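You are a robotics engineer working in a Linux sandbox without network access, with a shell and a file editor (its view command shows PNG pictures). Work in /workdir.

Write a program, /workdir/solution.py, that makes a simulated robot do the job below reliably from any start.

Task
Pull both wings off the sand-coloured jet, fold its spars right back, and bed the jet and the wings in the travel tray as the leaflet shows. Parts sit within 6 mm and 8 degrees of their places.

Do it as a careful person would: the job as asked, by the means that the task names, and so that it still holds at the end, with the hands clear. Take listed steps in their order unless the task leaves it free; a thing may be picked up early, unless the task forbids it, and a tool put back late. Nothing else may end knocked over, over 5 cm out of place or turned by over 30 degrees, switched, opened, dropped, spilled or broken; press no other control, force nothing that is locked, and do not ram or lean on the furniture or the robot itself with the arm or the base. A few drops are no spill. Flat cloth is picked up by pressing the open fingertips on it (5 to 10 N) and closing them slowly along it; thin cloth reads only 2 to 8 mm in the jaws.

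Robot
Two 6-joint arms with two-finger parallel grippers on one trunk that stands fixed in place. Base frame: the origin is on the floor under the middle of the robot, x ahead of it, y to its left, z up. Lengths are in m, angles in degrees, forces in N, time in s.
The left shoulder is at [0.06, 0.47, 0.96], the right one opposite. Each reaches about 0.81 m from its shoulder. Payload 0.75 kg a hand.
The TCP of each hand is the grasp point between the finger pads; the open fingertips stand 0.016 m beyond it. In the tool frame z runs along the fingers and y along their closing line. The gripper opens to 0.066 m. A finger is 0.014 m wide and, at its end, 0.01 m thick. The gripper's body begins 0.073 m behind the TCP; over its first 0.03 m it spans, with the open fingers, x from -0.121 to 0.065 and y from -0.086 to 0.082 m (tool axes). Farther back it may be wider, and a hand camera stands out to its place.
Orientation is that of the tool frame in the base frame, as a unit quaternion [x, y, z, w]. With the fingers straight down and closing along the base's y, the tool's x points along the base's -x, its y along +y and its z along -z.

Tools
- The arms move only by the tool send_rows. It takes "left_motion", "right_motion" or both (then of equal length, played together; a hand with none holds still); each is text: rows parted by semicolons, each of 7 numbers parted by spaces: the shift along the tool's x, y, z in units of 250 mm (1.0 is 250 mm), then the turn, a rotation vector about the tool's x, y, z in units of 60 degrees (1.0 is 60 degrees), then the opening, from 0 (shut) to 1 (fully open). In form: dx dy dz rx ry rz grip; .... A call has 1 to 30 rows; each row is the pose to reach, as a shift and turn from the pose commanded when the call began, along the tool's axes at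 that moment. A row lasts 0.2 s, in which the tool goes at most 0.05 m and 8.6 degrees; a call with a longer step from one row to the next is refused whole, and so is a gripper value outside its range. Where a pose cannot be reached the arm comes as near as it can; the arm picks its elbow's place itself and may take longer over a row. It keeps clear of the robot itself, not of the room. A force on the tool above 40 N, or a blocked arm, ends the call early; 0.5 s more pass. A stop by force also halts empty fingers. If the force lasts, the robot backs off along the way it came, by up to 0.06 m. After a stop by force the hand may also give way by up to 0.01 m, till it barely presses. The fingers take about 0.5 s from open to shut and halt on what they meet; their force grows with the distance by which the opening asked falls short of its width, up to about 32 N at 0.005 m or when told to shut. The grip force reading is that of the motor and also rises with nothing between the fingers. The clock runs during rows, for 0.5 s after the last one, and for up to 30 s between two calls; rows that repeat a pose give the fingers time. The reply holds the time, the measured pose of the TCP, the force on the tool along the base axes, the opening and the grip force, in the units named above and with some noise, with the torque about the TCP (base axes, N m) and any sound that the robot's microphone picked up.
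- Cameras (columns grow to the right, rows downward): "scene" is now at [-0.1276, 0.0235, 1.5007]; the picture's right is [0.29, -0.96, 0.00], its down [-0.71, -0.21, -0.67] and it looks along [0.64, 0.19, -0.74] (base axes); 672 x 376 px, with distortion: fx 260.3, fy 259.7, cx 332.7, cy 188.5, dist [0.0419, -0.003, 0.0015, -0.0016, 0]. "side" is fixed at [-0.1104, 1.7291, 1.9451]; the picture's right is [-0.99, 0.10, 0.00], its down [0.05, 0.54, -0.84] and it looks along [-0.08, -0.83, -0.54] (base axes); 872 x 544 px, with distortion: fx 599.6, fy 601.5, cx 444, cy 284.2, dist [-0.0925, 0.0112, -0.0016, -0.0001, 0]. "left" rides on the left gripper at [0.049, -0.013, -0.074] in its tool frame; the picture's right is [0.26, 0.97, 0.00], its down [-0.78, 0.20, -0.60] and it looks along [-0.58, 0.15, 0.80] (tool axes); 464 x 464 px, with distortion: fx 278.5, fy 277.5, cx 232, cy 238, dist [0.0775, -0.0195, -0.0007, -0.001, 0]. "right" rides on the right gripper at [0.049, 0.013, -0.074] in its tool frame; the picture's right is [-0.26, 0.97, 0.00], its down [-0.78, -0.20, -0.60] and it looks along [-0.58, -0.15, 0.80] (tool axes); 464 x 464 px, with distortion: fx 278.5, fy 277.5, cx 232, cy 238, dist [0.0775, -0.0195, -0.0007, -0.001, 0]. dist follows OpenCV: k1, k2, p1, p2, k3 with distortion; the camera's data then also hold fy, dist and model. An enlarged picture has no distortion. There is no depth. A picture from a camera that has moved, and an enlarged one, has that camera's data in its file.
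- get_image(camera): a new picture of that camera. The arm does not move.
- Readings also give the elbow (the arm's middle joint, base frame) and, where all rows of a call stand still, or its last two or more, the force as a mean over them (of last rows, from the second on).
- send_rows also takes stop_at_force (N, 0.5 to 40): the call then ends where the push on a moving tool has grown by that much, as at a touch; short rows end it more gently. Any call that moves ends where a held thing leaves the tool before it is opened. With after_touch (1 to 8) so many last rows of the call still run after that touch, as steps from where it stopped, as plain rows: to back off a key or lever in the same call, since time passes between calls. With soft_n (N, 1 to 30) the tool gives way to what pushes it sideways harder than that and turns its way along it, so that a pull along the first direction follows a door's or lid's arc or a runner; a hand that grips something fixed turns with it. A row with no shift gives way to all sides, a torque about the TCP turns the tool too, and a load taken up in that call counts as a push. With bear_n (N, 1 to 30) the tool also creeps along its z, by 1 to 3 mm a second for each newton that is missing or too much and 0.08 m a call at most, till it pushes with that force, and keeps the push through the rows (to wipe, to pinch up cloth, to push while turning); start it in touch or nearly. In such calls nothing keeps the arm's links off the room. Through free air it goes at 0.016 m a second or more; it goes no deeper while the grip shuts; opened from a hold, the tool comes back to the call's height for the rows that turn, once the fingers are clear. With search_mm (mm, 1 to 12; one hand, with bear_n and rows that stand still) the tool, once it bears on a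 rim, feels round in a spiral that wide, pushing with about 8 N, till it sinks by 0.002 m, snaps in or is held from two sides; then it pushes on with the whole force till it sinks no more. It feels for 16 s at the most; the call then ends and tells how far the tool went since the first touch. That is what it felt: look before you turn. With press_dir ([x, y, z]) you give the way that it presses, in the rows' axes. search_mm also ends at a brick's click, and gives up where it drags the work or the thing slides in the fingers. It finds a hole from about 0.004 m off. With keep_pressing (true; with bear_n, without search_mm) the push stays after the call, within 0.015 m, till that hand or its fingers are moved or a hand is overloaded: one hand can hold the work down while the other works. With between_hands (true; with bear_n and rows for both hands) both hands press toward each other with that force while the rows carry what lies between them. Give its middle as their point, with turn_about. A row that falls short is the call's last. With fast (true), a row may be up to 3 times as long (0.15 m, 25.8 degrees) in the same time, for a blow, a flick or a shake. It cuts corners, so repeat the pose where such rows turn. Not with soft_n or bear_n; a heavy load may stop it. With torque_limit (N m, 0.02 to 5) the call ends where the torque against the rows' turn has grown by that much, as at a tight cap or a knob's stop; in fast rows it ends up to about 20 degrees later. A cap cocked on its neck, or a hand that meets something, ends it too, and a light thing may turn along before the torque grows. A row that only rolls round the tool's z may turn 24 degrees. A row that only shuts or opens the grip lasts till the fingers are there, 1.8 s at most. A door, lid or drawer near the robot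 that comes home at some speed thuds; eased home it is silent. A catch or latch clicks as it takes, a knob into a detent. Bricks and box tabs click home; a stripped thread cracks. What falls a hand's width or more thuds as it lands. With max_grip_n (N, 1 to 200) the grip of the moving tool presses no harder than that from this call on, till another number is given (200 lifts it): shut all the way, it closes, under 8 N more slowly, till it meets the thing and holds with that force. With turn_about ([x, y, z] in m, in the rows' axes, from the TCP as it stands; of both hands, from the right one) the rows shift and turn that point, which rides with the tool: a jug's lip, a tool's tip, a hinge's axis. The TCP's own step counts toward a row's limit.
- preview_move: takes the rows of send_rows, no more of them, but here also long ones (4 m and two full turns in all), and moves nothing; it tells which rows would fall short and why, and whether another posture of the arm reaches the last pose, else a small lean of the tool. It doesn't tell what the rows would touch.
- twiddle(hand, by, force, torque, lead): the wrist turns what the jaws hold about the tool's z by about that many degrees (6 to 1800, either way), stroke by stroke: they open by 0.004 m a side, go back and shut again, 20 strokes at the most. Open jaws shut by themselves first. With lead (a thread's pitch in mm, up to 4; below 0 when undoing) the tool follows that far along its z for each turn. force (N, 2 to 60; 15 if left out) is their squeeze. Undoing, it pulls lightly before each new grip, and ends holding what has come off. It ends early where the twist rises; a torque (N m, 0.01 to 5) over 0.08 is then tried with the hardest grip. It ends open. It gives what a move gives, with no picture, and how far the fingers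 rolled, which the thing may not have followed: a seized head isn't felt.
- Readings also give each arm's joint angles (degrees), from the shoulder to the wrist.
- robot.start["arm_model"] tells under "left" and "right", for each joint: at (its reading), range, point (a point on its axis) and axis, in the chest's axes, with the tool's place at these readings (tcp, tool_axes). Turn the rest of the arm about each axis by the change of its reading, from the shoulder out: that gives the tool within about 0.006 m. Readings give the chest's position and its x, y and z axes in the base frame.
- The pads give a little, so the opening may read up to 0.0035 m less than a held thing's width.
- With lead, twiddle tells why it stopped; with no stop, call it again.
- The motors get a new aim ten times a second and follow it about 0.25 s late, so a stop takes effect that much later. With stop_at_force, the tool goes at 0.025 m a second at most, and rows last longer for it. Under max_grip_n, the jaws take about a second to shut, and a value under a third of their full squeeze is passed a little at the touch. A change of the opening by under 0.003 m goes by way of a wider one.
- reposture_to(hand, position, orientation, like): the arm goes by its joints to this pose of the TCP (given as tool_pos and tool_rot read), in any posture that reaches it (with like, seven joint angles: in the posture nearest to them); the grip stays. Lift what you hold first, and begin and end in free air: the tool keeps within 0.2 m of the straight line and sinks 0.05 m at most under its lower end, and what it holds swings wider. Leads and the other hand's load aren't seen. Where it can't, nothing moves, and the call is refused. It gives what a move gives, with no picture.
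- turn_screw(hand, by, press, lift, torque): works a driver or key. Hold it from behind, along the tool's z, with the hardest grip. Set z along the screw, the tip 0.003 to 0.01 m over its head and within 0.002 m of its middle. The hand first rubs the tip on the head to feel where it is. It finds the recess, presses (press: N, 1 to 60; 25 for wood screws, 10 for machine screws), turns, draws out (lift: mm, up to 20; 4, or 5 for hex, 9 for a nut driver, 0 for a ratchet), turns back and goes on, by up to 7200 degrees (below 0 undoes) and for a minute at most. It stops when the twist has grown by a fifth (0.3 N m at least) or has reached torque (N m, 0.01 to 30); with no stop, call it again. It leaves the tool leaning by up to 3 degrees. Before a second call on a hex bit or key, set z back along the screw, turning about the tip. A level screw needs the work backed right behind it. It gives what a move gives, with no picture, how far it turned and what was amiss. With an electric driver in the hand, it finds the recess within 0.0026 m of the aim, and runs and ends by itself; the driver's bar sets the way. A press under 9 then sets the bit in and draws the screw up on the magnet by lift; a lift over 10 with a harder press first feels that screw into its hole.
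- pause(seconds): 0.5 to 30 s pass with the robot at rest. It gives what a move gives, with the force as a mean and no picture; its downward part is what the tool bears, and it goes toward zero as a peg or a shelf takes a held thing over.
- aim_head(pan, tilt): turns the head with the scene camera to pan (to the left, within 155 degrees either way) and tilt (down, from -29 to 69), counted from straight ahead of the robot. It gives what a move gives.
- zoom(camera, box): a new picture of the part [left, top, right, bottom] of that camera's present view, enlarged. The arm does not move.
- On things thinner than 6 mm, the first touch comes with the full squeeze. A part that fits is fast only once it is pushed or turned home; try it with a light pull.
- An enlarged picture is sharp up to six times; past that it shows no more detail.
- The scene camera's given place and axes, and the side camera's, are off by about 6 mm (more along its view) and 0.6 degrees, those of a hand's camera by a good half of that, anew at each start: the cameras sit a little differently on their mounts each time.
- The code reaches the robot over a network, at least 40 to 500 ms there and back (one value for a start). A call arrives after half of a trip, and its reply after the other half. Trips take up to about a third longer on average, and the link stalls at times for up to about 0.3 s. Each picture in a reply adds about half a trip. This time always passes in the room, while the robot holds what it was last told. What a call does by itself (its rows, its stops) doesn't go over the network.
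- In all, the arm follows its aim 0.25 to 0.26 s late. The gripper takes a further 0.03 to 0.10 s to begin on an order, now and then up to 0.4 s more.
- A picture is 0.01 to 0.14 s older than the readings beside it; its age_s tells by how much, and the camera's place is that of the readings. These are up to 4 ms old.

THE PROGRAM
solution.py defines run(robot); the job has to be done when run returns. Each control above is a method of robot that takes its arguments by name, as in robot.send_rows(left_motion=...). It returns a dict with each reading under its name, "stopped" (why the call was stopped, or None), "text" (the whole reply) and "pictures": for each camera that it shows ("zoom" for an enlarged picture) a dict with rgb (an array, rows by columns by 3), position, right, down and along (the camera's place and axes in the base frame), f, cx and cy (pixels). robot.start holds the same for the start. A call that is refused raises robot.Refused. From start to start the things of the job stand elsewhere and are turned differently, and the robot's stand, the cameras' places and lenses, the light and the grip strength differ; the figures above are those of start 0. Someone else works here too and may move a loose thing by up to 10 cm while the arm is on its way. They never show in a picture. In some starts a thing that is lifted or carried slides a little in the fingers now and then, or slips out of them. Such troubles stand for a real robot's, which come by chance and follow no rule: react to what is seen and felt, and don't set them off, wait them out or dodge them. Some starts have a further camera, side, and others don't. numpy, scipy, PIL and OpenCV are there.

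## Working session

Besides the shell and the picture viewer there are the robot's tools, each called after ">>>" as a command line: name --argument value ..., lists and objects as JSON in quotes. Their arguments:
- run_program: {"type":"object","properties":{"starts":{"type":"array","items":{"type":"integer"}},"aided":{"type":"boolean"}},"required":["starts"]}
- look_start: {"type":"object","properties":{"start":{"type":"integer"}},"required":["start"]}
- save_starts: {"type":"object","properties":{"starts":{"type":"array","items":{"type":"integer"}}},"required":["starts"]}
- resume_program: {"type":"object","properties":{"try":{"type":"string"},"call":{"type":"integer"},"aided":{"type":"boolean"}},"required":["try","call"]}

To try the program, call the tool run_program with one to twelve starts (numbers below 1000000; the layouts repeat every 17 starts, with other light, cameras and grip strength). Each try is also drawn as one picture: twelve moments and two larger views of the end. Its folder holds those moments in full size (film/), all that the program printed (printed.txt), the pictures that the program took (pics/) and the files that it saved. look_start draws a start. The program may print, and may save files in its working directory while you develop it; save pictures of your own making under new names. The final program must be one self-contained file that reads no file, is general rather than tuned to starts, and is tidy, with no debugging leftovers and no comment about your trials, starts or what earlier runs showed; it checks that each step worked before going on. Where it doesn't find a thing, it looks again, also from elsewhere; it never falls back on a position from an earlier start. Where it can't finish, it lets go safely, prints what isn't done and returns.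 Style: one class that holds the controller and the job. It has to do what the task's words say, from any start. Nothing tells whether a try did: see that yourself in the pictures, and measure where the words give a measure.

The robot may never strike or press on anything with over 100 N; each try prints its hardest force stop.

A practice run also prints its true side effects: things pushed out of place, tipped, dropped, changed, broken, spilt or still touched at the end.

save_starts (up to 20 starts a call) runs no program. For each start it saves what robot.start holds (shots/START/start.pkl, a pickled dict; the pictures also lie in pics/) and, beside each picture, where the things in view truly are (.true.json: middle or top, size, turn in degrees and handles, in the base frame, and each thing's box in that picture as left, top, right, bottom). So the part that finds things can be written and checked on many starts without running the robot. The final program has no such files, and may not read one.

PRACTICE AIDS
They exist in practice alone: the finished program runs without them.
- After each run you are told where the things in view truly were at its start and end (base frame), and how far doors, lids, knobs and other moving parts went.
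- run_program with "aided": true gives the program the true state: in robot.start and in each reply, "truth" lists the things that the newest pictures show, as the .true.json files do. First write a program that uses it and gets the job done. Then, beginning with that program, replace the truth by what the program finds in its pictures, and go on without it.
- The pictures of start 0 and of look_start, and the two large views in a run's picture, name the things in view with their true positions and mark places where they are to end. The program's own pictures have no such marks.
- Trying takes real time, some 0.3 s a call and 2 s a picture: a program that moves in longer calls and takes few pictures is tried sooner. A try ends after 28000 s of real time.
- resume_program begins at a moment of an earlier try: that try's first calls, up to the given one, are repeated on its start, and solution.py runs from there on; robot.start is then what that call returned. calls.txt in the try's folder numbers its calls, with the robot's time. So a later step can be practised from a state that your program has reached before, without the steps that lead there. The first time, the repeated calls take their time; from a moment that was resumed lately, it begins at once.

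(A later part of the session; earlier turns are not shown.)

```bash
cd /workdir; ls -la --time-style=full-iso runs/044_start17 | head -30; tail -5 runs/044_start17/calls.txt; head -3 runs/044_start17/calls.txt; tail -12 runs/044_start17/res.txt; for r in runs/027* runs/043*; do echo $r $(tail -1 $r/res.txt); done; cat res.sh dev/ed.py
```

```text
total 16652
drwxr-xr-x  4 agent agent     4096 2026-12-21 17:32:50.698054896 +0000 .
drwxr-xr-x 91 agent agent     4096 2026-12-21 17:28:13.950038445 +0000 ..
-rw-r--r--  1 agent agent     2355 1970-01-01 00:00:00.000000000 +0000 calls.txt
drwxr-xr-x  2 agent agent     4096 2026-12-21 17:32:50.666054894 +0000 film
-rw-r--r--  1 agent agent  1164414 1970-01-01 00:00:00.000000000 +0000 film.png
-rw-r--r--  1 agent agent 13461961 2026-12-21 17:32:39.330054220 +0000 log.pkl
-rw-r--r--  1 agent agent    28088 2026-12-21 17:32:39.334433222 +0000 moves.pkl
drwxr-xr-x  2 agent agent     4096 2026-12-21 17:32:35.144358276 +0000 pics
-rw-r--r--  1 agent agent       95 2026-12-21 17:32:39.298054218 +0000 printed.txt
-rw-r--r--  1 agent agent     5813 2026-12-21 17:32:39.298054218 +0000 res.txt
-rw-r--r--  1 agent agent   305383 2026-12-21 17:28:13.958560382 +0000 solution.py
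-rw-r--r--  1 agent agent   683115 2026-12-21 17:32:07.229548446 +0000 state_105.pkl
-rw-r--r--  1 agent agent   682879 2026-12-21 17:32:39.296401620 +0000 state_116.pkl
-rw-r--r--  1 agent agent   683164 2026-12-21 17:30:31.124450113 +0000 state_67.pkl
112 272.5 s get_image
113 279.3 s send_rows
114 285.9 s send_rows
115 289.7 s send_rows
116 289.8 s get_image
1 0.1 s get_image
2 0.3 s get_image
3 1.1 s send_rows
[101   247s]   settle [ 92.6 150.4  67.8] x3 miss [ 0.4 -0.2 -0.9  0.2 -0.  -0.3] F[ 5.2 -2.5 -2.6]
[102   249s]   RELEASE left 60
[103   250s]     jaws 21.8 -> 21.7 gf 0.1 tool [ 91.7 150.8  64.1] F[ 1.1 -1.2 -1.6]
[105   254s] SURVEY
[112   272s]   view 18 left ok 0.79 n366 [-0.6  0.3 -0.2  0.3 -0.1 -0.2]
[116   290s]   view 19 left ok 0.73 n231 [-0.7 -0.1  0.3  0.   0.1  0.2]
[116   290s]     = tray [ -20.  -214.8    0. ] h-0.1 t0.1 | err [-0.   0.2  0.5] dh-0.1 tt0
[116   290s]     = jet [-62.3 121.4   0.1] h90.1 t0.0 | err [0.7 0.4 0.1] dh0.1 tt0
[116   290s]     = port wing [-111.5  167.5    2.6] h-7.0 t0.1 | err [-0.5  0.5 -0.4] dh-0.0 tt0 level1 sc0.79 w3.47
[116   290s]     = starboard wing [-23.5 214.9  45.5] h103.3 t2.0 | err [-0.5  0.9  0.5] dh0.3 tt3 level0 sc0.71 w3.16
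[116   290s]     = spars {-1: np.float64(0.0), 1: np.float64(0.0)} [0.1, -0.0] ['the port spar is not folded', 'the starboard spar is not folded', 'the jet is not in its bed', 'the port wing is not in its bed', 'the starboard wing is not in its bed']
[116   290s] end; wall 169 cpu 24
runs/027_start1 [398 943s] end; wall 1199 cpu 137
runs/027_start13 [359 795s] end; wall 1077 cpu 130
runs/027_start14 [362 842s] end; wall 1096 cpu 123
runs/027_start15 [774 3239s] end; wall 3275 cpu 565
runs/027_start17 [689 1891s] end; wall 2253 cpu 339
runs/027_start3 [261 580s] end; wall 793 cpu 93
runs/027_start7 [565 2109s] end; wall 2378 cpu 559
runs/027_start9 [472 1268s] end; wall 1491 cpu 151
runs/043_start12 [336 676s] end; wall 853 cpu 42
runs/043_start15 [691 2208s] end; wall 2267 cpu 232
runs/043_start17 [500 1477s] end; wall 1394 cpu 134
runs/043_start7 [421 1015s] end; wall 1100 cpu 62
#!/bin/sh
# ./res.sh RUN FROM TO [width]: the trace without views and settles
awk -v a=${2:-0} -v b=${3:-99999} '{n=$0; sub(/^\[ */,"",n); n=n+0; if(n>=a&&n<=b) print}' /workdir/runs/$1/res.txt | grep -v " view " | grep -v settle | grep -v "= tray" | sed 's/np.float64//g; s/starboard/stbd/g; s/  */ /g; s/\[ /[/g' | cut -c1-${4:-150}
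import re,sys
def sub(f,a,b):
    p='/workdir/src/'+f; s=open(p).read()
    assert s.count(a)==1,(f,s.count(a),a[:60]); open(p,'w').write(s.replace(a,b))
def fn(f,name,new):
    "replace a whole def (top-level or method) by new text"
    p='/workdir/src/'+f; s=open(p).read()
    m=re.search(r'^( *)def '+name+r'\(',s,re.M); assert m,(f,name); ind=m.group(1)
    e=re.compile(r'^(?=\S)' if not ind else r'^(?= {0,%d}\S)'%len(ind),re.M).search(s,s.index('\n',m.start())+1)
    end=e.start() if e else len(s); old=s[m.start():end]; tail=old[len(old.rstrip('\n')):]
    open(p,'w').write(s[:m.start()]+(new.strip('\n')+tail if new.strip() else '')+s[end:])
```

```bash
cd /workdir; cat dev/t48.py; ./res.sh 043_start15 0 260 170 | head -120
```

```text
# relative pose of a wing in the jet's frame over a run (truth)
from lib import *
L=load_log(sys.argv[1]); name=sys.argv[2]; last=None
for i,e in enumerate(L):
    T=e['truth']; 
    try: j=T['sand-coloured jet']; w=T[f'sand-coloured {name} wing']
    except KeyError: continue
    J=shift(*np.array(j['centre'])*1e3)@turn('z',j['yaw']+90); r=place(inverse(J),np.array(w['centre'])*1e3)+(0,0,50)
    cur=np.r_[r,(w['yaw']-j['yaw']+180)%360-180,w['tilt'],T.get(name+' stub spar',{}).get('now',-1)]
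    if last is None or np.abs(cur-last).max()>2.5: print(i,e['n'],cur.round(0),'jet tilt',j['tilt']); last=cur
[2 0s] START_UP
[13 9s] CALIBRATE right .
[25 62s] CALIBRATE left .
[35 98s] SURVEY .
[54 170s] = jet [45.1 268.9 -0.7] h-20.7 t0.2 | err [-0.1 0.9 -0.7] dh0.3 tt0
[54 170s] = stbd wing [150.3 170.4 47. ] h7.4 t11.3 | err [0.3 0.4 1. ] dh-0.6 tt12 level0 sc0.80 w5.65
[54 170s] = port wing [-97. 143.6 50.5] h16.7 t2.7 | err [0. 0.6 0.5] dh-0.3 tt3 level0 sc0.86 w4.07
[54 170s] = spars {-1: (0.0), 1: (3.0)} [0.0, 3.3] ['the port spar is not folded', 'the stbd spar is not folded', 'the jet is not in its bed', 'the port wing is not in it
[54 170s] TAKE_OFF port wing
[54 170s] plan port wing left (-1, 5, -15, -1) -> [-126.9 143.6 52.1] h17 t3 0.5s
[54 170s] PICK left port wing (-1, 5, -15, -1)
[56 181s] follow 0.79 n97 step[-0.6 -0.2 -0.5 0.5 -0. 0.1] port wing [-97.6 143.4 50. ] h16.8 t2.6 | err [-0.6 0.4 0. ] dh-0.2 tt3
[58 184s] follow 0.79 n94 step[-0. -0.2 -0.1 -0.1 0.1 -0. ] port wing [-97.6 143.3 49.9] h16.8 t2.7 | err [-0.6 0.3 -0.1] dh-0.2 tt3
[61 192s] jaws 0.0 -> 37.4 gf 19.0 tool [-103.9 130.7 56.4] F[-1.4 1.9 -0.2]
[62 192s] follow 0.74 n82 step[-0.8 2.5 -1.3 -0.4 -1.3 0.1] port wing [-98.4 145.7 48.6] h16.9 t1.6 | err [-1.4 -0.3 -0.4] dh-0.1 tt2
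[65 196s] jet came along 0.77 jet [22.1 267.1 -0.8] h-22.2 t0.4 | err [-0.2 0. -0.8] dh-0.2 tt0
[68 201s] jet came along 0.85 jet [-3.6 262.4 -0.5] h-25.4 t2.2 | err [0.4 0.2 -2.5] dh0.6 tt4
[68 201s] !! Trouble the port wing sits tight
[68 201s] RECOVER
[69 204s] RELEASE left
[70 206s] jaws 44.5 -> 44.6 gf 0.0 tool [-164.5 134.5 62.9] F[1. -0.9 0. ]
[72 211s] SURVEY .
[92 290s] = jet [-4.7 261.8 -0.7] h-24.9 t0.2 | err [-0.9 -0.2 -0.7] dh0.1 tt0
[92 290s] = stbd wing [93. 155.3 46.9] h2.7 t11.2 | err [0. 0.3 0.9] dh-0.3 tt12 level0 sc0.78 w5.17
[92 290s] = port wing [-158.7 149.2 48.7] h16.5 t0.9 | err [-0.7 0.2 0.7] dh-0.5 tt1 level0 sc0.86 w4.64
[92 290s] = spars {-1: (0.0), 1: (3.0)} [0.0, 3.7] ['the port spar is not folded', 'the stbd spar is not folded', 'the jet is not in its bed', 'the port wing is not in it
[92 290s] WORK_LOOSE port wing
[92 290s] !! NoWay the port wing is not on a spar between the hands
[92 290s] WORK_LOOSE stbd wing
[92 290s] !! NoWay the stbd wing is not on a spar between the hands
[92 290s] BRING_JET_BETWEEN port wing
[92 290s] !! NoWay no way was found to move the jet
[92 290s] BRING_JET_BETWEEN stbd wing
[92 290s] plan jet right (0, 1, 45, 1) -> [-120. 240. 0.] h15 t0 0.1s
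[95 309s] PICK right jet (0, 1, 45, 1)
[98 319s] follow 0.96 n124 step[-1.2 -0.1 0.5 0.1 0.2 0.2] jet [-5.9 261.8 -0.2] h-24.7 t0.1 | err [-1.9 -0.3 -0.2] dh0.3 tt0
[100 322s] follow 0.97 n110 step[-0.2 0.4 0.1 0.1 0. 0. ] jet [-6.1 262.2 -0.1] h-24.7 t0.2 | err [-2. 0. -0.1] dh0.3 tt0
[108 339s] jaws 0.0 -> 2.1 gf 33.3 tool [-40. 115.2 59.7] F[0. -0.1 -0.2]
[108 339s] SET_JET_DOWN right .
[108 339s] LIFT right 20
[110 342s] follow 0.93 n106 step[-2.1 0.6 19.4 5. -2.1 0.4] jet [-8.2 262.9 19.3] h-24.2 t5.7 | err [-2. 0.3 0. ] dh-0.2 tt6
[112 344s] follow 0.96 n109 step[-1.8 -1.1 -1.5 -5.3 1.8 -0.2] jet [-10. 261.8 17.8] h-24.4 t0.3 | err [-1.2 -0.2 0.8] dh0.6 tt1
[114 349s] follow 0.96 n100 step[-96.7 -18.2 -2.1 -0.5 0.7 34. ] jet [-106.7 243.6 15.8] h9.6 t0.6 | err [-1.5 -0.9 -0.2] dh-0.4 tt1
[116 352s] follow 0.96 n103 step[-13.6 -6.6 1.4 -0.2 0. 5.3] jet [-120.3 237. 17.2] h14.8 t0.8 | err [-2.1 -1.3 0.2] dh-0.2 tt1
[120 362s] RELEASE right 60
[121 364s] jaws 22.0 -> 22.2 gf 0.0 tool [-53.6 110.6 71.4] F[-3.2 -2.2 -0.2]
[123 369s] SURVEY .
[141 438s] = jet [-119.4 240.5 -0.4] h15.2 t0.1 | err [-0.5 -0.6 -0.4] dh0.2 tt0
[141 438s] = stbd wing [24.4 219.3 46.8] h40.8 t11.8 | err [-0.6 0.3 0.8] dh-0.2 tt12 level0 sc0.78 w4.86
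[141 438s] = spars {-1: (0.0), 1: (5.0)} [0.0, 5.1] ['the port spar is not folded', 'the stbd spar is not folded', 'the jet is not in its bed', 'the port wing is not in i
[141 438s] WORK_LOOSE stbd wing
[141 438s] plan stbd wing left (1, 42, 25, -1) -> [78.4 249.7 46.8] h41 t12 0.0s
[141 438s] plan jet right (0, -1, 35, 1) -> [-119.4 240.5 -0.4] h15 t0 0.0s
[144 457s] PICK right jet (0, -1, 35, 1)
[146 462s] follow 0.96 n100 step[0.1 0.3 -0.2 0.2 -0. -0. ] jet [-119.3 240.8 -0.6] h15.1 t0.4 | err [-0.4 -0.5 -0.6] dh0.1 tt0
[148 465s] follow 0.96 n62 step[0.2 -0.1 -0.1 0.1 -0.1 -0.1] jet [-119.2 240.7 -0.7] h15.1 t0.5 | err [-0.3 -0.7 -0.7] dh0.1 tt0
[152 474s] jaws 0.0 -> 2.1 gf 33.2 tool [-109.7 91.4 59.3] F[-1.4 -0.9 -0.1]
[153 474s] follow 0.93 n54 step[-0.9 0.3 0.1 2.4 0.7 1.2] jet [-120. 241. -0.6] h16.2 t2.9 | err [-0.5 0.5 -6.7] dh0.2 tt6
[153 474s] PICK left stbd wing (1, 42, 25, -1)
[156 485s] follow 0.79 n118 step[-0.4 0.5 3.5 0.2 0.2 -0.4] stbd wing [24.3 220.8 47.5] h41.6 t8.8 | err [0.3 0.8 -0.5] dh-0.4 tt7
[158 488s] follow 0.79 n117 step[-0.2 -0. 0.2 0.6 0.3 -0.1] stbd wing [24.1 220.7 47.7] h41.6 t8.1 | err [0.1 0.7 -0.3] dh-0.4 tt7
[161 495s] jaws 0.0 -> 29.9 gf 32.2 tool [62.1 236.1 56.9] F[-0.7 0.8 2.6]
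 STOPPED 163 send_rows stopped in row 1 (left hand): the held thing left the tool; the commanded pose is now the measured one
[163 499s] HALT left ['stopped in row 1 (left hand): the held thing left the tool; the commanded pose is now the measured one'] [-0.2 0.8 -0.2]
[163 499s] !! Trouble the left arm halted: stopped in row 1 (left hand): the held thing left the tool; the commanded pose is now the measured one
[163 499s] RECOVER
[163 499s] RELEASE left
[164 501s] jaws 20.2 -> 20.1 gf 0.1 tool [67.2 240.3 63.3] F[2.7 -1.7 0.1]
[167 507s] RELEASE right
[168 509s] jaws 21.8 -> 22.0 gf 0.1 tool [-113.5 92.5 59.8] F[-1.3 -1.1 -0.5]
[170 513s] SURVEY .
[191 596s] = jet [-125.1 245.4 -0.4] h16.2 t0.1 | err [-0.1 0.3 -0.4] dh0.2 tt0
[191 596s] = stbd wing [18. 200. 46.3] h31.8 t8.3 | err [0. 1. 0.3] dh-0.2 tt8 level0 sc0.83 w5.56
[191 596s] = spars {-1: (0.0), 1: (38.5)} [0.3, 38.5] ['the port spar is not folded', 'the stbd spar is not folded', 'the jet is not in its bed', 'the port wing is not in
[191 596s] WORK_LOOSE stbd wing
[191 596s] plan stbd wing left (1, 42, 33, 1) -> [68.7 218.6 46.3] h32 t8 0.0s
[191 596s] plan jet right (0, -1, 20, 1) -> [-125.1 245.4 -0.4] h16 t0 0.0s
[194 612s] PICK right jet (0, -1, 20, 1)
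[196 619s] follow 0.96 n96 step[0.2 0.1 -0.1 0.2 -0.2 -0. ] jet [-124.9 245.6 -0.5] h16.2 t0.4 | err [-0.1 0.3 -0.5] dh0.2 tt0
[198 622s] follow 0.93 n54 step[-0.2 0.5 -0.2 0.3 0.3 0.1] jet [-125.1 246. -0.7] h16.3 t0.6 | err [-0. 0.5 -0.7] dh0.3 tt0
[203 633s] jaws 0.0 -> 2.0 gf 32.8 tool [-111.4 95.2 59.2] F[1.1 1.8 0. ]
[204 633s] follow 0.92 n43 step[-0.8 -0.3 -1.3 3.1 0.5 1.6] jet [-125.9 245.7 -2. ] h17.8 t3.7 | err [-1.3 1.5 -10.1] dh-0.2 tt8
[204 633s] PICK left stbd wing (1, 42, 33, 1)
[206 639s] follow 0.91 n97 step[0.1 -0.7 3.2 1.3 0.3 -0.8] stbd wing [19.2 200.8 43.4] h32.7 t3.5 | err [0.2 0.8 0.4] dh-0.3 tt1
[208 642s] follow 0.93 n95 step[-0.1 0.1 0. -0.2 0.2 -0. ] stbd wing [19. 200.9 43.4] h32.7 t3.6 | err [0. 0.9 0.4] dh-0.3 tt1
[211 649s] jaws 0.0 -> 25.1 gf 30.2 tool [57.6 209.2 53.3] F[3.3 -2.2 -1.1]
 STOPPED 212 send_rows stopped in row 1 (left hand): the held thing left the tool; the commanded pose is now the measured one
[212 650s] HALT left ['stopped in row 1 (left hand): the held thing left the tool; the commanded pose is now the measured one'] [1.6 -0.4 2.3]
[212 650s] !! Trouble the left arm halted: stopped in row 1 (left hand): the held thing left the tool; the commanded pose is now the measured one
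[212 650s] RECOVER
[212 650s] RELEASE left
[213 652s] jaws 20.0 -> 20.2 gf 0.2 tool [60.6 206.1 59.7] F[1.4 -1.9 1.1]
[216 659s] RELEASE right
[217 660s] jaws 21.9 -> 22.0 gf 0.1 tool [-115.9 97.3 60.3] F[-1.4 -1.8 -0.2]
[219 665s] SURVEY .
[240 745s] = jet [-130. 250.2 -0.4] h17.5 t0.1 | err [-1.1 0.1 -0.4] dh0.5 tt0
[240 745s] = stbd wing [16.9 234.8 46.3] h51.9 t8.1 | err [-0.1 0.8 0.3] dh-0.1 tt8 level0 sc0.80 w4.87
[240 745s] = spars {-1: (0.5), 1: (21.0)} [0.4, 21.2] ['the port spar is not folded', 'the stbd spar is not folded', 'the jet is not in its bed', 'the port wing is not in
[240 745s] WORK_LOOSE stbd wing
[240 745s] plan stbd wing left (1, 42, 18, -1) -> [55. 267.2 46.3] h52 t8 0.0s
[240 745s] plan jet right (0, -1, 45, 1) -> [-130. 250.2 -0.4] h17 t0 0.0s
[243 760s] PICK right jet (0, -1, 45, 1)
[245 767s] follow 0.97 n116 step[0. 0.4 -0.3 0.2 -0.1 -0. ] jet [-130. 250.6 -0.7] h17.5 t0.3 | err [-1.1 0.3 -0.7] dh0.5 tt0
[247 770s] follow 0.98 n77 step[0.1 -0. -0.1 -0.1 0. -0.1] jet [-129.9 250.5 -0.8] h17.4 t0.2 | err [-1. 0.4 -0.8] dh0.4 tt0
[250 777s] jaws 0.0 -> 1.9 gf 32.7 tool [-113.9 99.9 59.2] F[-0.3 -0.7 -0.5]
[251 777s] follow 0.94 n72 step[-0.6 -0. 1.4 2.5 1.1 0.7] jet [-130.5 250.5 0.5] h18.1 t2.9 | err [-0.6 0.1 -3.5] dh0.1 tt4
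[251 777s] PICK left stbd wing (1, 42, 18, -1)
[254 788s] follow 0.84 n127 step[0.4 1. 2.6 -0.1 0.1 0.2] stbd wing [17.8 235.6 46.4] h52.9 t5.4 | err [-0.2 0.6 -0.6] dh-0.1 tt5
[256 791s] follow 0.86 n130 step[-0.1 0.1 0.5 0.3 -0.1 -0.1] stbd wing [17.7 235.6 46.8] h52.7 t5.3 | err [-0.3 0.6 -0.2] dh-0.3 tt5
 STOPPED 264 send_rows stopped in row 8 (left hand): the held thing left the tool; the commanded pose is now the measured one
 STOPPED 320 send_rows stopped in row 7 (left hand): the held thing left the tool; the commanded pose is now the measured one
```

```bash
cd /workdir; cat dev/showlog.py dev/lib.py; cat runs/042_start17/solution.py | tail -32 | cut -c1-260; cat runs/042_start17/printed.txt | cut -c1-220 | tail -30
```

```text
import pickle,sys,cv2,numpy as np
def grid(ims,cols,out,scale=1,labels=None):
    ims=[cv2.resize(i,None,fx=scale,fy=scale,interpolation=cv2.INTER_CUBIC if scale>1 else cv2.INTER_AREA) if scale!=1 else i.copy() for i in ims]
    H=max(i.shape[0] for i in ims); W=max(i.shape[1] for i in ims)
    rows=(len(ims)+cols-1)//cols
    M=np.zeros((rows*H,cols*W,3),np.uint8)
    for k,i in enumerate(ims):
        if labels: cv2.putText(i,str(labels[k]),(4,14),0,0.5,(255,0,0),1)
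        M[k//cols*H:k//cols*H+i.shape[0],k%cols*W:k%cols*W+i.shape[1]]=i
    cv2.imwrite(out,M[...,::-1])
if __name__=='__main__':
    L=pickle.load(open(sys.argv[1],'rb'))
    idx=eval(sys.argv[5])
    grid([L[i]['rgb'] for i in idx],int(sys.argv[3]),sys.argv[2],float(sys.argv[4]),[f"{i} {L[i]['tag']}" for i in idx])
import glob,pickle,sys,time,json
for f in sorted(glob.glob('/workdir/src/*.py')): pass
_src=''.join(open(f).read() for f in sorted(glob.glob('/workdir/src/*.py')))
open('/tmp/sol.py','w').write(_src); exec(compile(_src,'/tmp/sol.py','exec'))
np.set_printoptions(precision=2, suppress=True, linewidth=200)
from showlog import grid
def things(t): return {x['name']:x for x in (t if isinstance(t,list) else t['things'])}
def overlay(view,items,S=1,gamma=0.8):
    im=(255*(np.clip(view.rgb,0,255)/255)**gamma).astype(np.uint8)
    if S!=1: im=cv2.resize(im,None,fx=S,fy=S,interpolation=cv2.INTER_CUBIC)
    for groups,pose,col in items:
        for g in groups:
            for u in project(view,place(pose,g.points)): cv2.circle(im,tuple(np.round(((u+.5)*S-.5)*16).astype(int)),14,col,-1,cv2.LINE_AA,4)
    return im
def make_fake(s,L):
    st=pickle.load(open(f'/workdir/shots/{s}/start.pkl','rb'))
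    class R:
        start=st
        def aim_head(self,**k): return L[0]['read']
    class P(JetPacker):
        queue=[]
        def shoot(self,camera,box=None):
            p=L[self.queue.pop(0)]; self.reply=p['read']; return read_view(p)
    return P(R())
def load_log(run): return pickle.load(open(glob.glob(f'/workdir/runs/{run}/log.pkl')[0],'rb'))
def mkview(e):
    v=Record(rgb=e['rgb'].astype(np.float32),screens=[],size=np.array(e['rgb'].shape[1::-1]),pose=e['pose'],focus=e['focus'],middle=e['middle'],bend=e['bend'],tool=e['tool'],cam=e['tag'])
    g=e['gains'].get(e['tag']); develop(v,np.ones(3) if g is None else g)
    if e['tag']=='scene': v.screens=[(T,hand_solids(s,66)) for T,s in zip(e['tools'],(1,-1))]
    else: v.screens=[(e['tool'],hand_solids(1,round(1000*e['read'][e['tag']+'_width']))[:2])]
    return v
def mkpacker(e,s=4):
    st=pickle.load(open(f'/workdir/shots/{s}/start.pkl','rb')); p=JetPacker(Record(start=st,get_image=lambda camera: st)); T=e['things']
    p.base=shift(*-(np.array(e['truth']['travel board']['centre'])*1e3+[0,0,3])); p.tray=new_tray(T['tray']); p.spars.update(e['spars'])
    if 'jet' in T: p.jet=new_jet(T['jet'],p.spars)
    for side,n in SIDES.items():
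        if n+' wing' in T: p.wings[side]=new_wing(side,T[n+' wing'])
    return p
def true_of(e,name):
    t=e['truth'].get('sand-coloured '+name); B=np.array(e['truth']['travel board']['centre'])*1e3+[0,0,3]
    return (np.array(t['centre'])*1e3-B,t['yaw']+90,t['tilt']) if t else None
                rows=[' '.join(f'{v:.5f}' for v in (*gap(np.eye(4),inverse(s.aim[h])@a)/np.repeat([250,60],3),s.grip[h])) for a in p[first:first+30]]
                kw[h+'_motion']='; '.join(rows); s.aim[h]=p[first:first+30][-1]
            s.r=s.robot.send_rows(**kw,**k)
            if s.r['stopped']:
                print('   STOP',s.r['stopped'][:70]); s.aim={h:s.read(h) for h in s.aim}; return False
        return True
    def path(s,h,step,pivot=None,n=8,start=None):
        "shift and turn, in the wing's span axes, about a pivot given in the wing's frame"
        W=s.pose(s.name+' wing')@turn('z',-WING_SWEEP); P=W@shift(*(pivot if pivot is not None else (0,0,0)))
        a=s.aim[h] if start is None else start
        return [P@nudge(np.eye(4),np.array(step,float)*k/n)@inverse(P)@a for k in range(1,n+1)]
    def do(s,h,step,pivot=None,n=8,**k):
        ok=s.go({h:s.path(h,step,pivot,n)},**k); s.show(h[0]+','.join(map(str,step))); return ok
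    def jmove(s,h,d,n=8,**k):
        J=s.pose('jet'); a=s.aim[h]; return s.go({h:[shift(*J[:3,:3]@np.array(d,float)*i/n)@a for i in range(1,n+1)]+[shift(*J[:3,:3]@np.array(d,float))@a]},**k)
    def jaws(s,h,g): s.grip[h]=g; s.go({h:[s.aim[h]]*3})
def run(robot): experiment(Mini(robot))
def tip(m,h): return place(inverse(m.pose('jet'))@m.read(h),(0,0,16)).round()
def goto(m,h,p,tries=3):
    for _ in range(tries):
        d=np.array(p)-tip(m,h)
        if np.linalg.norm(d)<2.5: break
        m.jmove(h,d,n=int(np.linalg.norm(d)/8)+2)
def experiment(m):
    p=tip(m,'left')
    goto(m,'left',p+(0,6,45)); goto(m,'left',(146,-78,p[2]+45))
    goto(m,'left',(146,-78,p[2]+10)); print(tip(m,'left'))
    for k in range(8):
        m.do('left',(-2,12,1,0,0,0),n=4)
    for k in range(3):
        m.r=m.robot.pause(seconds=6); m.show('wait')
    print(tip(m,'left'))
[147. -78.  33.]
l-2,12,1,0,0,0 | rel 36 5 -3 h14 t4 s0 | jet 485 237 751 h-30 t1 | F 4 -3 0 w0 lag -1 1 -1; F 2 0 1 w2 lag 0 0 -0;
l-2,12,1,0,0,0 | rel 36 5 -2 h14 t4 s-0 | jet 484 237 751 h-29 t1 | F 4 -6 1 w0 lag 5 11 2; F 2 2 1 w2 lag 0 0 -0;
l-2,12,1,0,0,0 | rel 36 5 -2 h15 t4 s-0 | jet 481 239 751 h-29 t1 | F 3 -7 1 w0 lag 10 19 0; F 2 2 -0 w2 lag 2 -2 -0;
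l-2,12,1,0,0,0 | rel 36 7 -2 h16 t4 s-0 | jet 478 241 751 h-29 t1 | F 5 -9 -1 w0 lag 14 27 -0; F 2 4 3 w2 lag 5 -4 -1;
l-2,12,1,0,0,0 | rel 36 7 -1 h17 t4 s-0 | jet 473 244 751 h-28 t1 | F 3 -10 1 w0 lag 18 35 -1; F 2 5 0 w2 lag 7 -6 -1;
l-2,12,1,0,0,0 | rel 36 7 -1 h18 t4 s-0 | jet 469 247 752 h-27 t1 | F 1 -11 2 w0 lag 21 41 -2; F 5 8 -4 w2 lag 10 -8 -2;
l-2,12,1,0,0,0 | rel 35 9 0 h20 t4 s-0 | jet 465 249 752 h-27 t1 | F 2 -12 1 w0 lag 24 48 -4; F 2 7 1 w2 lag 12 -10 -3;
l-2,12,1,0,0,0 | rel 34 8 1 h20 t5 s-0 | jet 463 251 752 h-26 t2 | F 2 -14 3 w0 lag 27 56 -5; F 5 10 -3 w2 lag 13 -11 -3;
wait | rel 33 11 1 h24 t5 s-0 | jet 463 251 752 h-26 t2 | F -1 -11 4 w0 lag 25 51 -5; F 4 9 -3 w2 lag 13 -11 -3;
wait | rel 31 14 0 h28 t5 s-0 | jet 463 250 751 h-26 t1 | F -2 -11 6 w0 lag 22 45 -6; F 5 10 -6 w2 lag 14 -11 -3;
wait | rel 30 22 0 h42 t4 s2 | jet 466 250 750 h-28 t0 | F -0 -2 6 w0 lag 1 17 -16; F 2 3 -1 w2 lag 13 -11 -6;
[148.  -5.  46.]
```

```bash
cd /workdir; python3 dev/showlog.py runs/043_start15/log.pkl v/a.png 3 0.8 "[12,13,14,15,16,17]" 2>&1 | tail -3; python3 - <<'E'
import pickle
L=pickle.load(open('runs/043_start15/log.pkl','rb'))
print([(i,e['tag'],e['n']) for i,e in enumerate(L[:30])])
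E
cd dev; python3 t48.py 043_start15 port | head; python3 t48.py 043_start15 starboard | head -20;  python3 t48.py 027_start15 port | head -12
```

```text
[(0, 'scene', 9), (1, 'scene', 10), (2, 'scene', 11), (3, 'scene', 12), (4, 'scene', 13), (5, 'right', 17), (6, 'right', 20), (7, 'right', 23), (8, 'left', 28), (9, 'left', 32), (10, 'left', 35), (11, 'scene', 38), (12, 'scene', 39), (13, 'left', 42), (14, 'left', 46), (15, 'left', 50), (16, 'left', 54), (17, 'left', 56), (18, 'left', 58), (19, 'left', 62), (20, 'left', 64), (21, 'scene', 65), (22, 'left', 67), (23, 'scene', 68), (24, 'scene', 76), (25, 'scene', 77), (26, 'left', 80), (27, 'left', 84), (28, 'left', 88), (29, 'left', 92)]
0 9 [ -88. -168.   50.   38.    3.    0.] jet tilt 0
21 65 [ -91. -166.   49.   39.    2.    0.] jet tilt 0
22 67 [ -93. -168.   56.   41.    4.   -0.] jet tilt 3
23 68 [ -90. -170.   56.   42.    4.   -0.] jet tilt 4
24 76 [ -92. -167.   48.   42.    1.    0.] jet tilt 0
32 110 [ -96. -162.   24.   40.    8.    0.] jet tilt 6
33 112 [ -93. -165.   41.   39.    6.    0.] jet tilt 1
34 114 [-263. -170. -717. -113.  180.    0.] jet tilt 1
35 116 [-262. -144. -718. -118.  180.    0.] jet tilt 1
36 126 [-262. -146. -701. -118.  180.    0.] jet tilt 0
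0 9 [133. -54.  46.  29.  12.   3.] jet tilt 0
21 65 [133. -57.  46.  28.  12.   4.] jet tilt 0
22 67 [132. -58.  40.  28.  13.   4.] jet tilt 3
24 76 [133. -56.  46.  28.  12.   4.] jet tilt 0
32 110 [132. -58.  41.  26.   6.   5.] jet tilt 6
33 112 [134. -57.  47.  27.  12.   5.] jet tilt 1
44 153 [133. -57.  42.  26.   7.   5.] jet tilt 6
47 176 [125. -84.  46.  16.   8.  38.] jet tilt 0
55 204 [123. -83.  35.  15.   1.  39.] jet tilt 8
58 224 [135. -58.  46.  35.   8.  21.] jet tilt 0
66 251 [136. -58.  42.  35.   4.  21.] jet tilt 4
69 277 [131. -78.  47.  29.   7.  48.] jet tilt 0
80 333 [135. -68.  10.  37.   0.  48.] jet tilt 6
87 361 [134. -72.  10.  35.   0.  48.] jet tilt 6
92 381 [137. -63.  10.  38.   0.  48.] jet tilt 6
97 400 [145. -55.  10.  41.   0.  48.] jet tilt 6
103 421 [145. -53.  -4.  40.   0.  48.] jet tilt 5
104 423 [137. -55. -45.  40.   0.  48.] jet tilt 0
106 426 [130. 129. -37.  45.   0.  48.] jet tilt 0
108 429 [ 85. 310. -39.  51.   0.  48.] jet tilt 1Traceback (most recent call last):
  File "/workdir/dev/t48.py", line 3, in <module>
    L=load_log(sys.argv[1]); name=sys.argv[2]; last=None
  File "/workdir/dev/lib.py", line 25, in load_log
    def load_log(run): return pickle.load(open(glob.glob(f'/workdir/runs/{run}/log.pkl')[0],'rb'))
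                                               ~~~~~~~~~~~~~~~~~~~~~~~~~~~~~~~~~~~~~~~~~^^^
IndexError: list index out of range
```

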